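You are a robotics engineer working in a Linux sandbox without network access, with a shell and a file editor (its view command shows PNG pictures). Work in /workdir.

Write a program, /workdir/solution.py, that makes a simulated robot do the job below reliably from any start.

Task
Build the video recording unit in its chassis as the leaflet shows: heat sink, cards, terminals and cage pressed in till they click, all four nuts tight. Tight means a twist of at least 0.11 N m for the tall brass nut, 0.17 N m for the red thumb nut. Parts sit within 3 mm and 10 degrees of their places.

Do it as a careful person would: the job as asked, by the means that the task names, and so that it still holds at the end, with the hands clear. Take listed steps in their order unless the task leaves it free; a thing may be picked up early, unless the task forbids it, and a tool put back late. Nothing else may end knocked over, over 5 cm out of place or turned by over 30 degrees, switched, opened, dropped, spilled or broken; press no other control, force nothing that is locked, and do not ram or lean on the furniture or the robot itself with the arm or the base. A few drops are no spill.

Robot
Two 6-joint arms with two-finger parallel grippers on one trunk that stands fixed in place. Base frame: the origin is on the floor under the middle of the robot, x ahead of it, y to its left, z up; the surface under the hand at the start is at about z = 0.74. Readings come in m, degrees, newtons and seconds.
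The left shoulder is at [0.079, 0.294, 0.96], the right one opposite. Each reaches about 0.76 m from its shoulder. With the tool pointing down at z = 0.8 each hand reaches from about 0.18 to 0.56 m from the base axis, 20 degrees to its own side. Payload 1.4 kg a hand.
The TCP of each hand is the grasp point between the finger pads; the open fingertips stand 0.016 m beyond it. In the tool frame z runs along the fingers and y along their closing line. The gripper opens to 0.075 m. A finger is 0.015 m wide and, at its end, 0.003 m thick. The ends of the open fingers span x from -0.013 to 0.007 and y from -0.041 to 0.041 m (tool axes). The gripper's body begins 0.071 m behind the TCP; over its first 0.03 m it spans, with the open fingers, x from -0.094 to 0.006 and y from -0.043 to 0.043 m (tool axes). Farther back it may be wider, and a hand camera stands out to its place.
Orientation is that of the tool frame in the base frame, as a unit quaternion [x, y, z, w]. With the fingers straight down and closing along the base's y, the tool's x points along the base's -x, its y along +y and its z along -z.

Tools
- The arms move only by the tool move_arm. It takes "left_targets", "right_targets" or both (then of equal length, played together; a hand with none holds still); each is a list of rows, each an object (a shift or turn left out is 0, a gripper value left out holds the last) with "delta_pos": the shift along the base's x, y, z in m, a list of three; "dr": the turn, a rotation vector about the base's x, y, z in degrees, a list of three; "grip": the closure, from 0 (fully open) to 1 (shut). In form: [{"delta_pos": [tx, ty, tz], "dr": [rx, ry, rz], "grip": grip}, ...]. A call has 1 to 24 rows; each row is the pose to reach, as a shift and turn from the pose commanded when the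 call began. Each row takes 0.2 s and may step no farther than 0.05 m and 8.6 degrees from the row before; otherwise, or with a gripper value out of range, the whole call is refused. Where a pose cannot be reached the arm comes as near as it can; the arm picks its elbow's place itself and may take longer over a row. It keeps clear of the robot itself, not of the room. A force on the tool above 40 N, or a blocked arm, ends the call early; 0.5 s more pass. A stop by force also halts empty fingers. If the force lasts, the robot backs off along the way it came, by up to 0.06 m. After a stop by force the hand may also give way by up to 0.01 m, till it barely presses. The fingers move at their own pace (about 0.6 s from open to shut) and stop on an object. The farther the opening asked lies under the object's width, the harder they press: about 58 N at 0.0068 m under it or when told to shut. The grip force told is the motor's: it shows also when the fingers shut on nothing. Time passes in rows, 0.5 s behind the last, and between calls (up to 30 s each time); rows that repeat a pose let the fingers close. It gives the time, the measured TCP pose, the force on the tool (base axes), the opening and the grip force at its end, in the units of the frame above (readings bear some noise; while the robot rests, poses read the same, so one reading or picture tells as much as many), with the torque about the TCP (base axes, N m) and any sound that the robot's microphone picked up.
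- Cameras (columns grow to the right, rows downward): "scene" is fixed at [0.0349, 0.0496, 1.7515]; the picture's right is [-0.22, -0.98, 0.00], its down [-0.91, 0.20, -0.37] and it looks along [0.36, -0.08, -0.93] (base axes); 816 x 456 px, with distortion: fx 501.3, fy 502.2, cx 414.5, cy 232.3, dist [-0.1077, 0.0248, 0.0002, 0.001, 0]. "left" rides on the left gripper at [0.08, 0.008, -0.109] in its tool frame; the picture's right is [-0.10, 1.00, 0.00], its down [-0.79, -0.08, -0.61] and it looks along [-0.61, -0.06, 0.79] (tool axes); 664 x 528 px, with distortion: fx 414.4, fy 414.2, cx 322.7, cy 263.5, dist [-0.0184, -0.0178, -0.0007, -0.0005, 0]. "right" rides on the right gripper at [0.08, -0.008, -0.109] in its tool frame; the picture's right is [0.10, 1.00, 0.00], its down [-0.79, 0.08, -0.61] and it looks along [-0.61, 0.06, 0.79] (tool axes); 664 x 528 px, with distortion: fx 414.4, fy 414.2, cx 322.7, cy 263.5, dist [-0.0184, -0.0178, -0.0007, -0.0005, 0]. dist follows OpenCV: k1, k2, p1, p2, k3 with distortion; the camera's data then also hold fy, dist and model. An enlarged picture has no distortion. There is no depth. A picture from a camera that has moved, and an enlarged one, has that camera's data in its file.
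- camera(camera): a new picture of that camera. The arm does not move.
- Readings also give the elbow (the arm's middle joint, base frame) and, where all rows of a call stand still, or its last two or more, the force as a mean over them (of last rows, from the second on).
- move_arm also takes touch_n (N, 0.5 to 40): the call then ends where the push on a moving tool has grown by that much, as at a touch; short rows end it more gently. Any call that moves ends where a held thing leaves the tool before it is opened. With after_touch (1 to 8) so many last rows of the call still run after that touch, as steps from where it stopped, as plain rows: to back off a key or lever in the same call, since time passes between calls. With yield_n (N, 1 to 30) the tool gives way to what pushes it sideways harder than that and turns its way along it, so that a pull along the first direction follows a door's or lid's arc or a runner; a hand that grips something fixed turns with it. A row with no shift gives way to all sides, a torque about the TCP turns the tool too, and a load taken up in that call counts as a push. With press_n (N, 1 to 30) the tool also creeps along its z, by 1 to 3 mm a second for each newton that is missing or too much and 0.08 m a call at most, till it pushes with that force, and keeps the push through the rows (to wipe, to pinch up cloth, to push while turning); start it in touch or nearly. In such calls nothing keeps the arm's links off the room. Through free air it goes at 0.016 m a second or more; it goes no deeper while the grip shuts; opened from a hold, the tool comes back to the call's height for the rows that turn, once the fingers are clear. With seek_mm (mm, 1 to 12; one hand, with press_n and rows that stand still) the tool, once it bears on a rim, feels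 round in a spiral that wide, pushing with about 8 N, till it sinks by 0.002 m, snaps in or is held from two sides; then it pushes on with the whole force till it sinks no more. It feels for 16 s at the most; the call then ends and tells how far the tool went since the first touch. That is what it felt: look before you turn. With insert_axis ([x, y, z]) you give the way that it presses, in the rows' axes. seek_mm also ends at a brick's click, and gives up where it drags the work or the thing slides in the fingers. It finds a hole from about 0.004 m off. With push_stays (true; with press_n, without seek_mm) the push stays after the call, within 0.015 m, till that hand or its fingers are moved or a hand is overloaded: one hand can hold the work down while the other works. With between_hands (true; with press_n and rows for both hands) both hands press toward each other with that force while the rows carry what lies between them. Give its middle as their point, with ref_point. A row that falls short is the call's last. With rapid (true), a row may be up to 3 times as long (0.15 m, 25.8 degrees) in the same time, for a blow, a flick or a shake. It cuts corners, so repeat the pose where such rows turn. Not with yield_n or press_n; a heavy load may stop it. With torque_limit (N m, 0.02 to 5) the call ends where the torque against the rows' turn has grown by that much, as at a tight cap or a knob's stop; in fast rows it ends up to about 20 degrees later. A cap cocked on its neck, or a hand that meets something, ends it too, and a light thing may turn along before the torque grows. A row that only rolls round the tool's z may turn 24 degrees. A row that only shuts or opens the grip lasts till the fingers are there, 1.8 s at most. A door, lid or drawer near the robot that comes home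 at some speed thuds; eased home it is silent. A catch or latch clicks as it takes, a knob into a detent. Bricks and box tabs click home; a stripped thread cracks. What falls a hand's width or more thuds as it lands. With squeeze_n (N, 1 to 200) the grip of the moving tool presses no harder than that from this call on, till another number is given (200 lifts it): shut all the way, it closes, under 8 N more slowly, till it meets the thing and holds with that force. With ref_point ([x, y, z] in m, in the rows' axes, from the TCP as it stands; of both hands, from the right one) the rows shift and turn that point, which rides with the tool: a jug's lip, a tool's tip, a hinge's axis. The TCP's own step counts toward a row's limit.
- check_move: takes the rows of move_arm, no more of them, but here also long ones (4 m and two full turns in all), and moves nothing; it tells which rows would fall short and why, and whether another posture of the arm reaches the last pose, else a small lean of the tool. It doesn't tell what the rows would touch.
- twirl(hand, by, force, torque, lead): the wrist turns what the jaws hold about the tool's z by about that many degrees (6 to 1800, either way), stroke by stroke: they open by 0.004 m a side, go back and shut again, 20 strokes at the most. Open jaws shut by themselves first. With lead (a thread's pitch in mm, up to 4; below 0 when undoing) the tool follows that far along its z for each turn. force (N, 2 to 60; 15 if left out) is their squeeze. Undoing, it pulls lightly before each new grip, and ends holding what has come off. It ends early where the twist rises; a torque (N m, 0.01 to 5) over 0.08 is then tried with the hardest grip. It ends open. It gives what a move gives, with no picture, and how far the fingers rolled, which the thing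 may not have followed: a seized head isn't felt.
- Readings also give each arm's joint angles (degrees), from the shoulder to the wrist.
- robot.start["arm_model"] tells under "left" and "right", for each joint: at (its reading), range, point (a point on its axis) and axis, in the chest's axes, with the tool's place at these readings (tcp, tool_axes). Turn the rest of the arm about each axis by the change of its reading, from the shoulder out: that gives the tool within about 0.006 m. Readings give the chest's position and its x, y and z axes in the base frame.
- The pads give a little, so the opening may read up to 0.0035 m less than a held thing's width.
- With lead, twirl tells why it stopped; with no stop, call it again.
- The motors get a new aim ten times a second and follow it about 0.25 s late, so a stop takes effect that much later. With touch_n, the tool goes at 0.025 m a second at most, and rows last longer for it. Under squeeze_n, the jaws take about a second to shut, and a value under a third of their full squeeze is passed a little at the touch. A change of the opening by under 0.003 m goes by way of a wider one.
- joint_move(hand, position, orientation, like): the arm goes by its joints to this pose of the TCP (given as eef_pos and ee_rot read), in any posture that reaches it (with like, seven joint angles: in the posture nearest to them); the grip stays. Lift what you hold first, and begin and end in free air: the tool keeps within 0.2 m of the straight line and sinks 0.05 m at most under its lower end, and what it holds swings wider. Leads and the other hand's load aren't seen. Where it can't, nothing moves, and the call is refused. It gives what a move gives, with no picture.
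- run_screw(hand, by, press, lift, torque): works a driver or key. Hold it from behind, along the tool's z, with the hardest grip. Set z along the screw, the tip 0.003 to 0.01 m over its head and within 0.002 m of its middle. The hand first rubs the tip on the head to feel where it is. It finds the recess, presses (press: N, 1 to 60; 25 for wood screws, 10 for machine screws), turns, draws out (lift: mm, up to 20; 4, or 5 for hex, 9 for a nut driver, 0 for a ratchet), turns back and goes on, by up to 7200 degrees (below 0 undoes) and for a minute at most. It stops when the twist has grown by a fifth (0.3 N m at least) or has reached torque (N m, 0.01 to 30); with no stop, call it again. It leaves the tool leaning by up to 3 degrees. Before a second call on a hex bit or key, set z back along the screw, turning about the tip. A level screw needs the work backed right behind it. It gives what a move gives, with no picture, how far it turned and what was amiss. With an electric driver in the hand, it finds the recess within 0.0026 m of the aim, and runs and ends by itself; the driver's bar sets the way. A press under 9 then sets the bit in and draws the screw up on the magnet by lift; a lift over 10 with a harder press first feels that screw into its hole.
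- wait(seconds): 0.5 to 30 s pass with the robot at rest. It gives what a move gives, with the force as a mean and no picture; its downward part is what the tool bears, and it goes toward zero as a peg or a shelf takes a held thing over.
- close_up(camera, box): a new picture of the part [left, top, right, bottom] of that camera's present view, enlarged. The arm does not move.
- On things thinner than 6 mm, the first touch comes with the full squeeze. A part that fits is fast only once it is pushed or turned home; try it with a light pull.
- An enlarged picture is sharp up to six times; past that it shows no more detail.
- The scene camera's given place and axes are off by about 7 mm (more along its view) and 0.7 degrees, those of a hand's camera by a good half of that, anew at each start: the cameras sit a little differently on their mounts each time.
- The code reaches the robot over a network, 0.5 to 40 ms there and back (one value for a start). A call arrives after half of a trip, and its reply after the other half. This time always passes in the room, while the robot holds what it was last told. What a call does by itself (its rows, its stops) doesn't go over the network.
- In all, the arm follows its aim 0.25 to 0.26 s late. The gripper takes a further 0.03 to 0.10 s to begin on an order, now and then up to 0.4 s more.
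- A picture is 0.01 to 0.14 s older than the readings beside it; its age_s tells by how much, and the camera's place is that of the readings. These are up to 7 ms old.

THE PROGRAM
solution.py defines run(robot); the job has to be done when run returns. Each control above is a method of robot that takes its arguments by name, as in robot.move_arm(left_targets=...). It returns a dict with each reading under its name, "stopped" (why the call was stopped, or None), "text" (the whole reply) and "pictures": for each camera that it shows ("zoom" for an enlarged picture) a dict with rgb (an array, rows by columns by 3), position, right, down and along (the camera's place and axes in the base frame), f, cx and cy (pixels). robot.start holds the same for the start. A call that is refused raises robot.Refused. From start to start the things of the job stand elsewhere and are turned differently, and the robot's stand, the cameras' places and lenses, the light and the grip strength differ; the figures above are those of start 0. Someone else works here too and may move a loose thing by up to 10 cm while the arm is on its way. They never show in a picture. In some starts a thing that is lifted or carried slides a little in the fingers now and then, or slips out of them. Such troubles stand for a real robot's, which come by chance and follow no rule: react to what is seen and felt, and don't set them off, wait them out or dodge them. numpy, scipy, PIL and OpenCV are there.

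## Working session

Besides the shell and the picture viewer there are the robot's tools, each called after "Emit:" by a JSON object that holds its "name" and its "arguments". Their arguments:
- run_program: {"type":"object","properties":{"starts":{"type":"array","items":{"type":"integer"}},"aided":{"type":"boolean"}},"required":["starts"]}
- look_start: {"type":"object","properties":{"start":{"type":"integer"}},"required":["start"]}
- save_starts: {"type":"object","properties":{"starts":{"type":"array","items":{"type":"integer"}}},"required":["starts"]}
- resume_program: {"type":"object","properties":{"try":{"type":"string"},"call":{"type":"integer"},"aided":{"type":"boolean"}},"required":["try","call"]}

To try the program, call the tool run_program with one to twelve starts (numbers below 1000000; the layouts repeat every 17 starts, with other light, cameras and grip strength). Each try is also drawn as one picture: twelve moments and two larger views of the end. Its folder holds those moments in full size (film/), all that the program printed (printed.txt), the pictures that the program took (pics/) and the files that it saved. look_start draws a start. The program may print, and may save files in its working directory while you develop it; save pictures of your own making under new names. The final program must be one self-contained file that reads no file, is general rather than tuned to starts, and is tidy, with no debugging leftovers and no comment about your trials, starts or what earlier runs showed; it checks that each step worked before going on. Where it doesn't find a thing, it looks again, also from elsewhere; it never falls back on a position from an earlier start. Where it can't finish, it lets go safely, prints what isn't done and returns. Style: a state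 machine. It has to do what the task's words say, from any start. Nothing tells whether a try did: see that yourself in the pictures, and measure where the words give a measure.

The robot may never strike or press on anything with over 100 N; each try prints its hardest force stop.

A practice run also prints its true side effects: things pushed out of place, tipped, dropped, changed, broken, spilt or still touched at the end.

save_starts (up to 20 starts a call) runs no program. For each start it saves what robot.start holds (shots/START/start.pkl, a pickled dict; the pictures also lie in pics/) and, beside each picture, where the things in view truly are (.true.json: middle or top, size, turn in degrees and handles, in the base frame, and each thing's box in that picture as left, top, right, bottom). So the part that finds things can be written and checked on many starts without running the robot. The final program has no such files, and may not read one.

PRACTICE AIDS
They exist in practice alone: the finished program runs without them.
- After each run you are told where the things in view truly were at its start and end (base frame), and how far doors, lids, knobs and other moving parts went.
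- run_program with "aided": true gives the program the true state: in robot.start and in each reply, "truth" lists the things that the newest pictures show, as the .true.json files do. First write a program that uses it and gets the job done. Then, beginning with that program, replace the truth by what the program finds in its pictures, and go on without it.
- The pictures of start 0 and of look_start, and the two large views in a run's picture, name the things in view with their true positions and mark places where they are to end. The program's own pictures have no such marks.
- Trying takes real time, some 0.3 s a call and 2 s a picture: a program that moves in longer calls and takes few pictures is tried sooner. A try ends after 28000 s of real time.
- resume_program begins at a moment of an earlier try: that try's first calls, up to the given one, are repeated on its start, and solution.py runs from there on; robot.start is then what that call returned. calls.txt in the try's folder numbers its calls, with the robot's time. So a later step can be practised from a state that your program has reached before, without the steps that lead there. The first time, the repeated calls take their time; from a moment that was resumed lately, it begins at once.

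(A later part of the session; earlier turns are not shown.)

```bash
cd /workdir && ls && wc -l src/*.py && cat dev/cfg.json
```

```text
build.py
dev
pics
runs
shots
solution.py
src
start0
tmp
   265 src/a_geometry.py
   165 src/b_models.py
   276 src/c_vision.py
    91 src/d_kinematics.py
   122 src/e_world.py
   293 src/f_arm.py
    86 src/g_motion.py
    79 src/h_sight.py
   227 src/i_search.py
   292 src/j_bench.py
   358 src/k_plan.py
   168 src/l_hands.py
    76 src/m_nuts.py
   464 src/p_job.py
  2962 total
{"keep":0,"until":"t>3300"}
```

```bash
cd /workdir && cat src/p_job.py
```

```text
# ------------------------------------------------------------------------------------------------ state machine

class Seat:
    """Where a part belongs and how it is made fast. It enters at the height of the mouth, which is depth above
    its place, and it has to come straight down through the headroom."""

    def __init__(self, kind, place, mouth, fastening=None, headroom=0):
        self.kind, self.place, self.fastening = kind, np.array(place, float), fastening
        self.depth = mouth - self.place[2]
        self.headroom = max(headroom, self.depth + 6)

    def holds(self, T, leniency=1.0):
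        """Whether a part at T sits here; a nut may stand higher on its thread."""
        model, seated = MODELS[self.kind], pose(self.place)
        T = like(self.kind, T, seated)
        off = apply(T, model.middle) - apply(seated, model.middle)
        off[2] -= np.clip(off[2], 0, THREAD * (self.fastening == "thread"))
        return np.linalg.norm(off) < leniency * (2 + model.radius / 80) and gap(T, seated)[1] < 6.5 * leniency


TOP = BOARD_Z + PCB
LEAFLET = [Seat("board", BOARD_AT, STUD_TOP), *(Seat("brass nut", (*stud, TOP), STUD_TOP, "thread") for stud in STUDS),
           Seat("coin cell", (-6, -5, TOP), 18.7), Seat("heat sink", (6, 39, 12.6), 14.6, "click"),
           Seat("power card", (20, 77, TOP), 18.6, "click"), Seat("memory card", (-28, 27, TOP), 18.7, "click"),
           *(Seat("terminal", (46, y, TOP), 17.4, "click") for y in (57, 25)),
           Seat("fan", (-48, 40, FLOOR_Z), 20), Seat("filter", (-58, 40, FLOOR_Z), 19.7),
           Seat("cage", (0, -60, FLOOR_Z), 15, "click"), *(Seat("disk", (0, y, 8.7), 28) for y in (-44, -76)),
           Seat("lid", (0, 0, LID_Z), LID_Z + POST_TOP - SHOULDER_Z, headroom=POST_TOP - LID_Z + 6),
           *(Seat("red nut", (*post, LID_Z + LID_HEIGHT), POST_TOP, "thread") for post in POSTS)]


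# Where a part is aimed at in successive tries: along the camera's line of sight and across it.
DITHER = ((0, 0), (0, 0), (2, 0), (-2, 0), (3.8, 0), (-3.8, 0), (0, 1.5), (0, -1.5))


class State(enum.Enum):
    FIND_KIT = "find_kit"
    SURVEY = "survey"
    NEXT_STEP = "next_step"
    SEARCH = "search"
    LOCATE = "locate"
    PLAN = "plan"
    APPROACH = "approach"
    GRIP = "grip"
    CARRY = "carry"
    ALIGN = "align"
    LOWER = "lower"
    PRESS = "press"
    RELEASE = "release"
    INSPECT = "inspect"
    REACH_NUT = "reach_nut"
    TURN_NUT = "turn_nut"
    TEST_NUT = "test_nut"
    RECOVER = "recover"
    GIVE_UP = "give_up"
    FINISH = "finish"
    DONE = "done"


class Progress:
    """How far one step of the leaflet has got."""

    def __init__(self):
        self.thing = self.move = self.origin = self.lost_at = self.stroke = self.free_twist = None
        self.aside, self.fast = np.zeros(3), False
        self.looks = self.plans = self.regrasps = self.troubles = self.misgrips = self.misfits = self.misfits_before = 0
        self.reaches = self.strokes = self.turned = self.firm = 0


class Job:
    """Each state is a method that does one step, checks it and returns the next state."""

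    def __init__(self, robot):
        self.robot, self.state, self.rng = robot, State.FIND_KIT, np.random.default_rng(0)
        self.arms, self.arm, self.bench = {}, None, None
        self.todo, self.now = list(LEAFLET), Progress()

    def step(self):
        try:
            self.state = getattr(self, self.state.value)()
        except Exception as trouble:
            print(f"Trouble in {self.state.value}: {trouble}")
            debug(f"TROUBLE in {self.state.value}: {trouble}", *[] if isinstance(trouble, Trouble) else ["CRASH", __import__("traceback").format_exc()])  #d
            self.now.troubles += 1
            self.now.misgrips += self.state is State.GRIP
            self.now.misfits += self.state in (State.LOWER, State.PRESS)
            self.state = {State.GIVE_UP: State.FINISH, State.FINISH: State.DONE}.get(self.state, State.RECOVER)

    @property
    def seat(self):
        return self.todo[0]

    @property
    def depth(self):
        """How far above the end of the move the part begins to enter its place."""
        move = self.now.move
        if move.onto == "seat":
            return self.seat.depth - (apply(move.end, MODELS[self.seat.kind].middle) - apply(move.rest, MODELS[self.seat.kind].middle))[2]
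        return HOLDERS[move.onto][2] if move.onto in HOLDERS else 0

    def park(self, arm):
        travel(arm, self.bench.relief() if arm is self.arm else self.bench.fog(), PARK * (SIDES[arm.side], 1, 1, 1, 1, 1))

    def use(self, arm):
        """Lets this arm work: the other one gets out of its way, and the first time its errors are learnt."""
        if arm is not self.arm:
            self.park(next(other for other in self.arms.values() if other is not arm))
            self.arm = arm
        if arm.mount is arm.told_mount:
            measure_mount(arm)
        for _ in range(8):
            if arm.known:
                return
            postures = [sighting[0] for sighting in arm.calibration.sightings]
            travel(arm, self.bench.fog(), chassis_vantage(arm, self.bench.fog(), postures, self.rng))
            view, score = self.bench.look(arm)
            debug(f"{arm.side} sighting {score:.2f}")  #d
            if arm.known:
                self.bench.place_trunk(*(each.kit for each in self.arms.values()))
                self.bench.examine(arm, view)
        raise Trouble(f"the {arm.side} camera does not find the kit")

    def go_and_look(self, offer, loyalty, points=None):
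        """Takes the arm with the best offer (tool pose and worth) there. Gives its picture and that worth."""
        while True:
            offers = [(*offer(arm), arm) for arm in self.arms.values()]
            T, worth, arm = max(offers, key=lambda each: each[1] * (loyalty if each[2] is self.arm else 1))
            debug(f"search {arm.side} gains {[round(o[1]) for o in offers]} missing {[k for k in SIGNS if self.bench.missing(k)]}")  #d
            if T is None:
                raise Trouble("no place to look from")
            known = arm.known
            self.use(arm)
            if known:
                travel(arm, self.bench.fog(), T)
                return self.bench.look(arm, points)[0], max(each[1] for each in offers)

    def explore(self, interest):
        """Looks from where most of the interesting cells show. Gives how much that was worth."""
        self.now.looks += 1
        view, worth = self.go_and_look(lambda arm: self.bench.best_vantage(arm, interest, self.rng), 2.5)
        self.bench.examine(self.arm, view)
        return worth

    def lose(self, fallen_at=None):
        """The part is not where it was thought to lie, or it has fallen: it is sought round that place."""
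        place = self.now.thing.middle if fallen_at is None else fallen_at
        self.bench.misses += [(self.seat.kind, place)] * (fallen_at is None)
        self.bench.forget(self.now.thing)
        self.now.thing, self.now.lost_at, self.now.looks = None, place * (1, 1, 0), 0
        self.now.troubles += 1
        return State.SEARCH

    def find_kit(self):
        kit = find_kit(View(self.robot.start["pictures"]["scene"])).T
        self.arms = {side: Arm(self.robot, side, kit) for side in SIDES}
        self.arm, self.bench = self.arms["right"], Bench(kit)
        return State.SURVEY

    def survey(self):
        if not self.arms["left"].known:
            self.use(self.arms["left"])
        if any(map(self.bench.missing, SIGNS)) and self.now.looks < 12 and self.explore(np.ones(len(CELLS_SEARCHED))) > 25:
            return State.SURVEY
        return State.NEXT_STEP

    def next_step(self):
        self.now = Progress()
        self.bench.place_trunk(*(each.kit for each in self.arms.values()))
        debug("==", *([self.seat.kind, self.seat.place] if self.todo else ["all done"]))  #d
        return State.SEARCH if self.todo else State.FINISH

    def search(self):
        now, bench, kind = self.now, self.bench, self.seat.kind
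        if now.troubles > 20 or now.looks > 24:
            return State.GIVE_UP
        if bench.loose(kind):
            now.thing = next((thing for thing in bench.loose(kind) if thing.aloft and not thing.located), None)
            return State.LOCATE if now.thing else State.PLAN
        if now.looks == 10:
            bench.misses = []
        interest = np.ones(len(CELLS_SEARCHED))
        if now.lost_at is not None:
            interest = 0.05 + 3 * np.exp(-0.5 * (np.linalg.norm(CELLS_SEARCHED - now.lost_at, axis=1) / 70) ** 2)
        if now.lost_at is None and now.looks < 6 or now.looks % 3 != 1:
            self.explore(interest)
        else:
            place = self.rng.choice(CELLS_SEARCHED) if now.lost_at is None else now.lost_at + (now.looks - 1) * self.rng.normal(0, 4, 3)
            place[2] = max(bench.base(place, 60), 0)
            now.looks += 1
            view, _ = self.go_and_look(lambda arm: bench.side_vantage(arm, place, 60, [eye for eye, _ in bench.looks], self.rng), 1.5)
            bench.examine(self.arm, view)
            if not bench.loose(kind) and (now.origin is not None or now.looks > 9):
                bench.rummage(self.arm, view, kind, place)
        return State.SEARCH

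    def locate(self):
        """Measures a part from two sides."""
        thing, views, whites = self.now.thing, [], []
        place, radius = thing.middle, thing.model.radius
        while len(views) < 2:
            eyes = [view.T[:3, 3] for view in views]
            views.append(self.go_and_look(lambda arm: self.bench.side_vantage(arm, place, radius, eyes, self.rng), 1.5,
                                          around(place, 1.6 * radius + 8))[0])
            whites.append(self.arm.white)
        found = self.bench.triangulate(thing, views, whites)
        debug(f"  located {found.score:.2f} c{found.colour:.2f} s{found.shown:.2f} at {found.T[:3, 3].round(1)} up {found.T[2, :3]}")  #d
        if found.score < 0.5 or found.colour < 0 or found.shown < 0.1:
            return self.lose()
        thing.T, thing.located = found.T, True
        if self.seat.fastening != "click" and self.seat.holds(found.T, 3 if self.now.turned >= 720 else 1.15):
            return self.accept(found.T)
        return self.lose() if self.bench.buried(thing, found.T) and not self.seat.holds(found.T, 3) else State.PLAN

    def plan(self):
        now, held = self.now, self.arm.load is not None
        prices = {side: 0.7 * (arm is not self.arm) for side, arm in self.arms.items()}
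        prices.update(regrasp=REGRASP, delay=1 + 4 * now.regrasps, direct=60 * (held and now.misfits - now.misfits_before > 2))
        offers = [(*plan(self.bench, self.arms, thing, self.seat, prices, self.rng), thing)
                  for thing in ([now.thing] if now.thing else self.bench.loose(self.seat.kind))]
        cost, move, now.thing = min(offers, key=lambda offer: offer[0])
        now.plans += 1
        if move is None and not held and not now.thing.located:
            return State.LOCATE
        if move is None and not held and now.plans < 12:
            debug("no plan, so it is something else")  #d
            return self.lose()
        if move is None or now.plans > 24:
            debug("no plan")  #d
            return State.GIVE_UP
        now.move, now.misfits_before = move, now.misfits
        debug(f"plan {cost:.1f} {move.side} w{move.width:.0f} lean {angle((move.start @ move.pick)[:3, 2], -Z):.0f}>{angle((move.end @ move.grip)[:3, 2], -Z):.0f} onto {move.onto} {now.thing.middle.round()} > {move.end[:3, 3].round()}")  #d
        return State.CARRY if held else State.APPROACH

    def approach(self):
        """Goes over the part and looks whether it still lies as planned."""
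        thing, move = self.now.thing, self.now.move
        arm = self.arms[move.side]
        self.use(arm)
        arm.opening, relief = WIDEST, self.bench.relief()
        travel(arm, relief, above(arm, relief, move.start @ move.pick, 24, hand_shell(arm.side, WIDEST), 5))
        found = self.bench.identify(arm, look_at(self.bench, arm, thing), thing.kind, thing.middle, thing)
        planned = move.start
        shift, turn = gap(like(thing.kind, found.T, planned), planned, thing.model.middle)
        debug(f"  seen {found.score:.2f} c{found.colour:.2f} s{found.shown:.2f} moved {shift:.1f} {turn:.1f}")  #d
        if found.shown < 0.3 and found.score < 0.7:
            return State.GRIP if thing.located else State.LOCATE
        if found.score < 0.52 or found.colour < 0:
            return self.lose()
        if max(shift, turn) > 12 and not convincing(found):
            return State.LOCATE
        thing.T, move.start = found.T, like(thing.kind, found.T, planned)
        fits = feasible(arm, self.bench.relief(), move.start @ move.pick, move.width + 3)
        if max(shift, turn) < 12 and fits and arm.reach((move.end @ move.grip)[None])[0] > 0.5:
            return State.GRIP
        return State.GRIP if shift < 2 and turn < 3 and self.now.plans % 3 == 0 else State.PLAN

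    def grip(self):
        now = self.now
        now.origin, now.fast, now.turned = now.move.start, False, 0
        take(self.bench, self.arm, now.thing, now.move)
        return State.CARRY

    def carry(self):
        arm, relief, move = self.arm, self.bench.relief(), self.now.move
        tool = like(arm.load.kind, move.end, move.end @ move.grip @ arm.load.T) @ inv(arm.load.T)
        self.now.aside = way_down(arm, relief, tool, self.depth + 20)
        travel(arm, relief, above(arm, relief, shifted(tool, self.now.aside), self.depth + 10, arm.shell(), 4 + 0.06 * arm.load.model.radius))
        return State.ALIGN

    def align(self):
        """Brings the part close over its place, by what the hand's camera shows of both."""
        arm, goal, height = self.arm, self.now.move.end, self.depth + 8
        for again in range(3):
            slid, tool = look_at_load(self.bench, arm), hold_at(arm, goal)
            if slid and not feasible(arm, self.bench.relief(), tool, arm.width + 1) or arm.reach(tool[None])[0] < -0.7 and self.now.plans % 3:
                return State.PLAN
            foot, high = foot_of(arm), load_offset(arm, goal)[2]
            start = within_reach(arm, hold_at(arm, goal, height), foot)
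            if again == 2 or (np.divide(gap(start, arm.T, foot), (7, 2.5)) < 1).all():
                break
            if high > height + 20:
                way = [within_reach(arm, shifted(hold_at(arm, goal, h), self.now.aside), foot) for h in (high, height + 12)]
                arm.glide(way, 8, foot)
            arm.settle(start, 3, 2, foot)
        return State.LOWER

    def lower(self):
        """Sets the part down, and rubs it round where it meets the rim of its place."""
        arm, now, depth = self.arm, self.now, self.depth
        fastening = self.seat.fastening if now.move.onto == "seat" else None
        sight = unit((arm.T @ arm.mount)[:3, 2] * (1, 1, 0) + 0.01 * X)
        goal = shifted(now.move.end, np.array([sight, np.cross(Z, sight)]).T @ DITHER[now.misfits % len(DITHER)])
        foot, bottom = foot_of(arm), THREAD * (fastening == "thread")
        arm.heard, level = "", max(depth - 6, bottom - 1, 0)
        arm.glide([within_reach(arm, hold_at(arm, goal, depth + 3), foot), hold_at(arm, goal, level)], 2.5, foot)
        debug(f"  lowered to {level:.1f}: {load_offset(arm, now.move.end).round(1)} {arm.heard}")  #d
        if now.move.onto == "ground":
            return State.RELEASE
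        heavy = arm.load.kind == "lid"
        for again, force in enumerate((2.5, 8, 8) if heavy else (2.5, 2.5)):
            if again:
                wiggle(arm, hold_at(arm, goal, load_offset(arm, goal)[2]), *((3, 2.5), (8, 5))[again - 1])
            if load_offset(arm, goal)[2] < depth - 3.5:
                arm.glide([hold_at(arm, goal, bottom)], 3, foot)
                level = bottom
            push(arm, hold_at(arm, goal, level), force)
            if fastening == "click" and "snap" in arm.heard:
                return State.PRESS
            look_at_load(self.bench, arm)
            debug(f"  seen at {load_offset(arm, now.move.end).round(1)}")  #d
            enough = depth - 3 if fastening else 2 if not again else depth - 3.5 if heavy else max(0.45 * depth, 2)
            if load_offset(arm, goal)[2] < enough or again and fastening == "click":
                return State.PRESS if fastening == "click" else State.RELEASE
        raise Trouble(f"the {arm.load.kind} does not go in")

    def press(self):
        """Pushes harder and harder till the part clicks."""
        arm = self.arm
        tool = hold_at(arm, self.now.move.end)
        for force in range(6, 31, 3):
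            slant = 1 - np.degrees(np.arcsin(min(9.5 / force, 1))) / max(angle(tool[:3, 2], -Z), 1)
            if "snap" in arm.heard or not push(arm, tool, force, np.clip(max((force - 12) / 20, slant), 0, 0.7)):
                break
            if np.linalg.norm(arm.miss(tool, foot_of(arm))[:2]) > 4 + force / 6:
                break
        self.now.fast = "snap" in arm.heard
        if not self.now.fast:
            raise Trouble(f"the {arm.load.kind} does not click")
        return State.RELEASE

    def release(self):
        now = self.now
        now.thing = let_go(self.bench, self.arm)
        withdraw(self.bench, self.arm)
        now.thing.T, now.thing.aloft = now.move.rest, now.move.onto == "seat"
        now.regrasps += 1
        if now.fast:
            return self.accept(now.thing.T)
        return State.INSPECT if now.move.onto == "seat" else State.PLAN

    def inspect(self):
        """Looks whether the part sits in its place."""
        arm, thing, seat = self.arm, self.now.thing, self.seat
        play = THREAD / 2 * (seat.fastening == "thread")
        thing.T = pose(seat.place + play * Z * (not self.now.fast))
        view = look_at(self.bench, arm, thing)
        covers = arm.cover() + self.bench.covers(view.T[:3, 3], thing.middle, 1.5 * thing.model.radius, thing)
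        found = fit(thing.model, [view], thing.T, trust((0.8, 0.8, 1 + play), 2), blurs_for(thing.model)[1:], covers)
        judged(thing.model, found, view, covers, arm.white)
        snap(f"seated {found.score:.2f}", view, [(thing.model, found.T), (self.bench.unit(), HERE)], covers + [(thing.model, found.T)])  #d
        debug(f"  seated {found.score:.2f} c{found.colour:.2f} s{found.shown:.2f} n{found.count} off {difference(found.T, like(thing.kind, pose(seat.place), found.T)).round(1)}")  #d
        if found.score > 0.55 and found.colour > 0 and found.shown > 0.1 and seat.holds(found.T):
            return self.accept(found.T)
        return State.LOCATE

    def accept(self, T):
        """The part is in its place at T. A nut is done only when it is tight and has come down."""
        now, seat = self.now, self.seat
        if seat.fastening == "thread" and not (now.fast and T[2, 3] < seat.place[2] + 2.5):
            now.thing.T, now.fast, now.troubles = pose(seat.place + THREAD / 2 * Z), False, now.troubles + 1
            return State.REACH_NUT if now.troubles < 20 else State.GIVE_UP
        now.thing.T, now.thing.seated = pose(seat.place), True
        self.todo.pop(0)
        return State.NEXT_STEP

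    def reach_nut(self):
        """Puts the fingers round a nut that stands on its thread, with the longest turn ahead of them."""
        now, nut = self.now, self.now.thing
        prices = {side: 0.7 * (arm is not self.arm) for side, arm in self.arms.items()}
        stroke = now.stroke = best_stroke(self.arms, self.bench.relief(nut), nut.kind, nut.T[:3, 3], prices, now.reaches)
        now.reaches += 1
        if stroke is None:
            return State.GIVE_UP
        arm, relief, middle = stroke.arm, self.bench.relief(), len(stroke.tools) // 2
        debug(f"  stroke {arm.side} {stroke.degrees} lean {angle(stroke.tools[0][:3, 2], -Z):.0f}")  #d
        self.use(arm)
        travel(arm, relief, above(arm, relief, stroke.tools[middle], 20, hand_shell(arm.side, WIDEST), 4))
        look_at(self.bench, arm, nut)
        arm.opening = stroke.width + 2 * NUT_GAP
        descend(arm, stroke.tools[middle], 16)
        arm.glide(list(stroke.tools[middle::-1]))
        arm.close()
        twists = stroke.turn(8)
        now.free_twist, now.firm = min(np.median(twists), 0.12), 0
        debug(f"  first twists {twists.round(2)} w {arm.width:.1f} sq {arm.squeeze}")  #d
        return State.TURN_NUT

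    def turn_nut(self):
        now = self.now
        now.stroke.regrip()
        twist = now.stroke.turn()[0] - now.free_twist
        now.strokes, now.turned = now.strokes + 1, now.turned + now.stroke.degrees
        debug(f"   stroke {now.turned:.0f} twist {twist:.2f} off {difference(self.arm.T, now.stroke.tools[-1]).round(1)} sq {self.arm.squeeze} {self.arm.heard}")  #d
        if now.turned > 20 * 360:
            return State.GIVE_UP
        tight = TIGHT[self.seat.kind]
        due = now.turned > FREE_TURN and (twist > tight or now.strokes % 4 == 0)
        return State.TEST_NUT if due or twist > 2 * tight or self.arm.slipped else State.TURN_NUT

    def test_nut(self):
        """Turns in stages and reads the twist. The nut is tight when it bears enough in two turns running,
        or far more than that all through one."""
        now, tight = self.now, TIGHT[self.seat.kind]
        now.stroke.regrip()
        twists = now.stroke.turn(8) - now.free_twist
        now.turned += now.stroke.degrees
        now.firm = now.firm + 1 + (np.median(twists) > 1.5 * tight) if np.quantile(twists, 0.85) > 1.2 * tight else 0
        debug(f"  test {now.turned:.0f} twists {twists.round(2)} sq {self.arm.squeeze} {self.arm.heard}")  #d
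        if now.firm < 2:
            return State.TEST_NUT if now.firm else State.TURN_NUT
        now.fast, now.stroke = True, None
        part_fingers(self.bench, self.arm, now.thing)
        withdraw(self.bench, self.arm)
        return State.INSPECT

    def recover(self):
        """Gets the hand clear after a trouble and takes the step up again where that is safe."""
        arm, now = self.arm, self.now
        if now.troubles > 20:
            return State.GIVE_UP
        if not self.arms["left"].known:
            return State.SURVEY
        if arm.load and arm.width > EMPTY:
            rise(arm, self.depth + 8)
            return State.CARRY if now.misfits - now.misfits_before < 3 and now.troubles % 5 else State.PLAN
        dropped = arm.load and apply(arm.T, arm.load.middle)
        if arm.opening == 0 and arm.width > EMPTY:
            part_fingers(self.bench, arm, now.thing)
        withdraw(self.bench, arm)
        if dropped is not None:
            return self.lose(dropped)
        if now.stroke:
            now.stroke = None
            return State.INSPECT
        if now.thing and (now.thing.aloft or now.misgrips % 3 == 2):
            return State.LOCATE
        return State.SEARCH

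    def give_up(self):
        """Puts a held part back where it was taken and gets the hand clear."""
        arm, relief = self.arm, self.bench.relief()
        debug(f"GIVE UP {self.seat.kind}")  #d
        if arm.load and arm.width > EMPTY:
            tool = self.now.origin @ inv(arm.load.T)
            travel(arm, relief, above(arm, relief, tool, 25, arm.shell(), 4))
            arm.glide([tool], 4.0)
            let_go(self.bench, arm)
        elif arm.opening == 0:
            part_fingers(self.bench, arm, self.now.thing)
        withdraw(self.bench, arm)
        return State.FINISH

    def finish(self):
        self.park(self.arm)
        return State.DONE


def run(robot):
    np.empty(30_000_000, np.uint8)
    job = Job(robot)
    while job.state is not State.DONE:
        job.step()
    print("Not done: " + ", ".join(seat.kind for seat in job.todo) if job.todo else "The unit is built.")
```

```bash
cd /workdir && cat src/l_hands.py src/m_nuts.py src/h_sight.py
```

```text
# ------------------------------------------------------------------------------------------- taking and putting

SQUEEZE, EMPTY = 50.0, 0.6


def within_reach(arm, T, point=(0, 0, 0)):
    """The tool pose, leant about a point of the tool as little as the arm needs to take it."""
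    waist = np.radians(arm.readings(T)[0])
    poses = np.array([turned(T, sign * a * at(np.sin(waist), -np.cos(waist), 0), apply(T, point))
                      for a in np.arange(0, 25, 0.5) for sign in (1, -1)])
    spare = np.minimum(arm.reach(poses), 0.75 * LEEWAY)
    return poses[spare.argmax()]


def above(arm, relief, T, least, shell, room):
    """The lowest tool pose, at least so high above T, at which a shell has that much room."""
    for height in np.arange(least, 160, 4):
        lifted = within_reach(arm, shifted(T, height * Z), foot_of(arm, T))
        if relief.room(lifted[None], shell)[0] > room:
            break
    return lifted


def widest_gap(arm, relief, T, width, most):
    """How far each finger can stand off a part without coming near other things."""
    gaps = np.arange(1.0, min(most, (WIDEST - width) / 2) + 0.1, 0.5)
    rooms = np.array([relief.room(T[None], hand_shell(arm.side, width + 2 * g))[0] for g in gaps])
    return gaps[np.argmax(np.minimum(gaps, rooms + 0.5) + 0.01 * gaps)]


def way_down(arm, relief, T, height):
    """The sideways shift that leaves the hand and its load the most room as they come down to a height over T."""
    shifts = np.array([0 * X] + [r * spin(a * Z) @ X for r in (4, 8) for a in range(0, 360, 45)])
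    rooms = [relief.room(np.array([shifted(T, shift + h * Z) for h in np.arange(height, height + 90, 12)]), arm.shell()).min()
             for shift in shifts]
    return shifts[np.argmax(np.minimum(rooms, 6) - 0.1 * np.linalg.norm(shifts, axis=1))]


def feasible(arm, relief, T, width):
    """Whether the arm can take a tool pose with the fingers that far apart."""
    return arm.reach(T[None])[0] > 0.5 and relief.room(T[None], hand_shell(arm.side, width) * np.float32([1, 1, 1, 0]))[0] > -0.3


def rise(arm, height):
    arm.settle(within_reach(arm, shifted(arm.T, height * Z)), 5, 2)


def look_at(bench, arm, thing):
    """A picture enlarged to the place where a part was last known to lie."""
    return bench.look(arm, around(thing.middle, 1.4 * thing.model.radius + 5))[0]


def descend(arm, tool, height):
    """Comes straight down to a tool pose from that high above it."""
    arm.settle(within_reach(arm, shifted(tool, height * Z)))
    arm.glide([tool], 5.0)
    for _ in range(2):
        if arm.miss(tool)[2] > -3.5 and np.abs(arm.miss(tool)).max() > 1.3:
            arm.glide([tool])
    debug(f"  at grip: miss {arm.miss(tool).round(1)} {gap(tool, arm.T)[1]:.1f} force {arm.force}")  #d
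    if np.abs(arm.miss(tool)).max() > 3:
        raise Trouble("the fingers did not get round the part")


def shut_on(arm, width):
    return max(width - 3.3, 0.25 * width) < arm.width < width + 2.5


def take(bench, arm, thing, move):
    """From above the part: goes down round it, shuts the fingers and lifts it."""
    tool, model = move.start @ move.pick, thing.model
    arm.opening = move.width + 2 * widest_gap(arm, bench.relief(thing), tool, move.width, 6)
    tips = apply(tool, FINGER_TIP)[:, 2].min()
    descend(arm, tool, apply(move.start, model.corners)[:, 2].max() + 6 - tips)
    x, _, z, _, turn, _ = difference(inv(move.start @ move.grip) @ arm.T, HERE)
    arm.close(SQUEEZE)
    debug(f"  closed: width {arm.width:.1f} of {move.width:.1f} squeeze {arm.squeeze} miss {arm.miss(tool).round(1)}")  #d
    askew = angle(move.pick[:3, 1], move.grip[:3, 1])
    if not shut_on(arm, move.width + 0.2 * askew):
        raise Trouble(f"the fingers did not close on the {thing.kind}")
    bench.things.remove(thing)
    arm.load = Thing(thing.kind, inv(move.grip @ pose((x, 0, z), spin(turn * Y))))
    arm.anchor = arm.load.T
    rise(arm, 22 + 0.017 * askew * model.radius)


def look_at_load(bench, arm):
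    """Learns from one pair of pictures where the arm is and how the part sits in its fingers.
    Tells whether the part has slid from where the fingers took it."""
    load, model, T = arm.load, arm.load.model, arm.T
    if arm.width < EMPTY:
        raise Trouble(f"the {load.kind} has slipped out")
    view, _ = bench.look(arm, around(apply(T, load.middle), 1.3 * model.radius + 14))
    covers = arm.cover()[:1] + bench.covers(view.T[:3, 3], apply(T, load.middle), model.radius + 10)
    view.T, covers = arm.mount, [(other, inv(arm.T) @ where) for other, where in covers]
    blurs, tcp = (1.2, 0.8, 0.5, 0.3, max(0.22, model.radius / 300)), np.zeros(3)
    tilt = 0.35 if arm.width < 30 else 1.0
    found = fit(model, [view], load.T, trust((1.2, 0.2, 1.2), (tilt, 2.5, tilt)), blurs, covers, tcp, arm.anchor)
    starts = slide(model, view, [turned(load.T, a * Y, tcp) for a in range(-30, 31, 6)], 14, 0.7, covers)[:3]
    other = max([found] + [fit(model, [view], start, trust((5, 0.25, 5), (tilt, 12, tilt)), blurs, covers, tcp, arm.anchor)
                           for _, start in starts], key=lambda f: f.score)
    slid = other.score > found.score + 0.06 and evidence(model, other, view, covers) > 1.15 * evidence(model, found, view, covers)
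    debug(f"  held {found.score:.2f}/{other.score:.2f} e{evidence(model, found, view, covers):.0f}/{evidence(model, other, view, covers):.0f} from anchor {difference((other if slid else found).T @ inv(arm.anchor), HERE).round(1)}", "SLID" * slid)  #d
    load.T = other.T if slid else found.T
    arm.anchor = load.T if slid else arm.anchor
    snap(f"held {found.score:.2f}/{other.score:.2f}", view, [(model, load.T), (bench.unit(), inv(arm.T))], covers + [(model, load.T)])  #d
    return slid


def foot_of(arm, T=None):
    """The point of the tool's frame that is level with the load's lowest point and under its middle, now or at T.
    Of an empty hand it is the TCP."""
    if arm.load is None:
        return np.zeros(3)
    T = arm.T if T is None else T
    held, model = T @ arm.load.T, arm.load.model
    return apply(inv(T), [*apply(held, model.middle)[:2], apply(held, model.corners)[:, 2].min()])


def hold_at(arm, goal, height=0.0):
    """The tool pose that holds the load so far above a pose."""
    return shifted(like(arm.load.kind, goal, arm.T @ arm.load.T), height * Z) @ inv(arm.load.T)


def load_offset(arm, goal):
    """The shift and turn by which the load is off a pose."""
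    held = arm.T @ arm.load.T
    return difference(held, like(arm.load.kind, goal, held))


def push(arm, T, force, slant=0.0):
    """Presses the load down with a force, slanted by a share of the hand's lean, while the tool keeps to T."""
    foot = foot_of(arm)
    done = arm.steer([arm.posture(T, force * unit(slant * T[:3, 2] - (1 - slant) * Z), foot)], 0, 0)
    debug(f"   push {force:.0f}: off {(-arm.miss(T, foot)).round(1)} turn {difference(arm.T, T)[3:].round(1)} F {arm.force} w {arm.width:.1f} {arm.heard}")  #d
    return done


def wiggle(arm, T, force, sideways):
    """Rubs the load round a pose under a light push, so that it finds its way in."""
    foot = foot_of(arm)
    pulls = [spin(a * Z) @ X * sideways * min(a / 900, (1440 - a) / 120, 1) for a in range(60, 1441, 60)]
    arm.steer([arm.posture(T, pull - force * Z, foot) for pull in pulls], 0)
    debug(f"   wiggle: off {(-arm.miss(T, foot)).round(1)} turn {difference(arm.T, T)[3:].round(1)} {arm.heard}")  #d


def withdraw(bench, arm):
    """Rises clear with empty fingers and opens them."""
    arm.unload()
    arm.settle(above(arm, bench.relief(), arm.T, 20, hand_shell(arm.side, WIDEST), 3), 5, 2)
    arm.open(WIDEST)


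def part_fingers(bench, arm, but=None):
    """Stops pressing and opens the fingers as far as there is room."""
    arm.steer([arm.q], 0)
    width = arm.width + 1.2
    arm.open(width + 2 * widest_gap(arm, bench.relief(but), arm.T, width, 5))


def let_go(bench, arm):
    """Opens the fingers. Gives the part as it should now lie."""
    thing = Thing(arm.load.kind, arm.T @ arm.load.T)
    arm.unload()
    part_fingers(bench, arm)
    bench.things.append(thing)
    return thing

# ----------------------------------------------------------------------------------------------- turning the nuts

STROKE_STEP, ELBOW_STEP, LONGEST_STROKE, NUT_GAP = 3.75, 4.8, 105.0, 3.0
TIGHT = {"brass nut": 0.11, "red nut": 0.17}
THREAD, FREE_TURN = 4.5, 1800


class Stroke:
    """The tool poses of a clockwise turn about a nut's axis, and the arm that makes it."""

    def __init__(self, arm, tools, width, nut):
        self.arm, self.tools, self.width, self.nut = arm, tools, width, nut
        self.degrees = STROKE_STEP * (len(tools) - 1)

    def postures(self, order, force=(0, 0, 0)):
        tools = self.tools[::order]
        steps = sorted({1, *range(1, len(tools), 2), len(tools) - 1})
        return [self.arm.posture(tools[k], force, apply(inv(tools[k]), self.nut)) for k in steps]

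    def regrip(self):
        """Stops pressing, opens the fingers, turns back round the nut and shuts them."""
        arm = self.arm
        if arm.slipped:
            stopped_at = arm.T
            arm.open(self.width + 2 * NUT_GAP)
            arm.learn_aim(stopped_at)
            debug("   after slip", difference(arm.T, stopped_at).round(1))  #d
        aims = arm.rows([arm.q, arm.q, *self.postures(-1)])
        if not arm.send(aims + aims[-1:] * 2, [arm.opening] + [self.width + 2 * NUT_GAP] * len(aims) + [0], False):
            raise Trouble("the arm was stopped at the nut")

    def turn(self, stages=1):
        """Turns the nut in so many stages, or till the fingers slip. Gives the twist (N m) that it bears after each."""
        arm, postures, twists = self.arm, np.array(self.postures(1, -1.5 * Z)), []
        if not shut_on(arm, self.width):
            raise Trouble("the fingers did not close on the nut")
        for stage in np.array_split(postures, min(stages, len(postures))):
            if not arm.steer(stage, checked=False) and not arm.slipped:
                raise Trouble("the arm was stopped at the nut")
            twists.append(arm.moment[2] + np.cross(arm.T[:3, 3] - self.nut, arm.force)[2] / 1000)
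            if arm.slipped:
                break
        return np.array(twists)


def longest_run(free):
    """The indices of the longest unbroken run of true values round a circle."""
    ends = np.flatnonzero(np.diff(np.r_[0, free, free, 0])).reshape(-1, 2)
    return np.arange(*max(ends, key=np.ptp, default=(0, 0)))[:len(free)] % len(free)


def best_stroke(arms, relief, kind, place, prices, trim):
    """The longest and safest turn that one of the arms can make at a nut, less so many steps at each end."""
    grips, most = grips_of(kind), int(LONGEST_STROKE / STROKE_STEP) + 1
    nuts = np.array([pose(place, spin(-a * Z)) for a in np.arange(0, 360, STROKE_STEP)])
    useful = (grips.poses[:, 2, 2] < -0.5) & (grips.poses[:, 1, 1] > 0) & (grips.group % 2 == 0)
    useful &= grips.cost < grips.least(grips.cost)[grips.group] + 0.35
    best, stroke = 0, None
    for (side, arm), number in itertools.product(arms.items(), np.flatnonzero(useful)):
        tools, width = nuts @ grips.poses[number], grips.width[number]
        elbow = arm.readings(tools)[:, 2]
        spare = (arm.reach(tools) - LEEWAY) * (np.abs(np.roll(elbow, 1) - np.roll(elbow, -1)) < 2 * ELBOW_STEP)
        for rough in (True, False):
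            if (spare > 0).sum() * STROKE_STEP + 30 < best:
                spare[:] = 0
            room = relief.room(tools[spare > 0], hand_shell(side, width + 2 * NUT_GAP, rough))
            spare[spare > 0] = np.minimum(spare[spare > 0], 3 * (room - 0.7))
        for least, bonus in ((0, 0), (2, 12), (5, 24), (10, 30)):
            run = longest_run(spare > least)
            count = min(max(len(run) - 2 * trim, 7), len(run), most)
            run = run[(len(run) - count) // 2:][:count]
            worth = STROKE_STEP * (len(run) - 1) + bonus - 10 * (grips.cost[number] + prices[side])
            if len(run) > 3 and worth > best:
                best, stroke = worth, Stroke(arm, tools[run], width, np.array(place))
    return stroke

# ------------------------------------------------------------------------------------------- sightings of the kit

FINGER_BOX = [175, 150, 495, 404]
KIT_FOUND = 0.42


def find_kit(view):
    """The pose of the mat with the chassis in a picture of the scene camera (base frame)."""
    grid = [pose(KIT_NEAR + (x, y, 0), spin(a * Z)) for x in range(-120, 121, 60) for y in range(-150, 151, 60)
            for a in (-4, 0, 4)]
    starts = [pose(view.on_level(view.pixels(T[:3, 3]), KIT_NEAR[2]), T[:3, :3])
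              for _, T in slide(KIT, view, grid, 36, 4, most=500)[:5]]
    return max((fit(KIT, [view], T, trust((20, 20, 8), (0.7, 0.7, 4)), (5, 3, 2)) for T in starts), key=lambda f: f.score)


def measure_mount(arm):
    """Learns how the hand's camera truly sits, from the outline of the fingers at two openings."""
    eye, found = arm.told_mount[:3, 3], None
    for opening in (22, WIDEST):
        arm.open(opening)
        view = View(arm.robot.close_up(camera=arm.side, box=FINGER_BOX)["pictures"]["zoom"], arm.told_mount)
        model = finger_outlines(arm.width)
        model.middle = np.zeros(3)
        if found is None:
            starts = slide(model, view, [pose(d * arm.told_mount[:3, 2]) for d in range(-12, 13, 3)], 14, 0.6)[:4]
            found = max((fit(model, [view], T, trust(5, 0.4), (1.5, 1, 0.6, 0.4, 0.25), about=eye, anchor=HERE)
                         for _, T in starts), key=lambda f: f.score)
        else:
            found = fit(model, [view], found.T, found.info, (1, 0.6, 0.4, 0.25), about=apply(found.T, eye))
    arm.mount = inv(found.T) @ arm.told_mount
    return found.score


def register(arm, views, covers, model=KIT):
    """Corrects the arm's calibration by the fixed things in pictures taken from one pose. Gives the fit's score."""
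    arm.local = HERE
    T = arm.T
    for view in views[::-1]:
        view.T = T @ arm.mount
    eye, sight, covers = view.T[:3, 3], view.T[:3, 2], [*arm.cover(), *covers]
    doubt = arm.calibration.doubt(arm.q)
    prior = np.linalg.inv(6 * doubt)
    turn = np.sqrt(np.trace(doubt[3:, 3:]) / 3)
    shift = np.hypot(np.sqrt(np.trace(doubt[:3, :3]) / 3), 4 * turn)
    best = fit(model, views, HERE, prior, (1.6, 1, 0.6, 0.4), covers, T[:3, 3], most=300) if shift < 3 else Fit(HERE)
    if best.score < KIT_FOUND + 0.08 and (shift > 3 or best.count > 150):
        turns, depths = (step * np.arange(-n, n + 1) for step, n in ((2.5, min(int(1.8 * turn), 6)), (18, int(shift > 7))))
        poses = [shifted(turned(HERE, a * sight, eye), d * sight) for a in turns for d in depths]
        for _, start in slide(model, view, poses, np.clip(5 * shift, 28, 85), 3, covers, 200)[:4]:
            found = fit(model, views, start, prior / 6, (4, 2.5, 1.5, 1, 0.6, 0.4), covers, T[:3, 3], HERE, 300)
            best = max(best, found, key=lambda f: f.score)
            if best.score > KIT_FOUND + 0.15:
                break
    true = inv(best.T) @ T
    miss = difference(true, T)
    odd = miss @ np.linalg.solve(doubt, miss) > 60
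    debug(f"  register {best.score:.2f} n{best.count} shift {shift:.1f} miss {miss.round(1)}", "ODD" * int(odd))  #d
    if best.score < KIT_FOUND + 0.1 * odd or best.count < (250 if odd or shift > 5 else 60):
        return 0.0
    arm.calibration.learn(arm.q, true, best.seen)
    modelled = arm.calibration.tool(arm.q)
    rest = np.linalg.solve(best.seen + np.linalg.inv(UNEXPLAINED), best.seen @ difference(true, modelled))
    arm.local = shifted(turned(HERE, rest[3:], modelled[:3, 3]), rest[:3])
    for view in views:
        view.T = arm.T @ arm.mount
    return best.score


def chassis_vantage(arm, relief, earlier, rng):
    """A tool pose from which the camera sees much of the kit, with a posture unlike the earlier ones."""
    targets = rng.uniform((-70, -40, 0), (0, 70, 0), (900, 3))
    poses = vantages(arm, targets, (240, 360), rng, 48)[:150]
    poses = poses[relief.room(poses, arm.shell()) > TRANSIT_ROOM]
    if not len(poses):
        raise Trouble("no place to look at the kit from")
    q = arm.readings(poses)
    novelty = np.min([np.linalg.norm(q - other, axis=1) for other in earlier] + [np.full(len(q), 45)], 0)
    return poses[np.argmax(in_picture(arm, poses, KIT.edges()[0][::15]).mean(1) * novelty)]
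```

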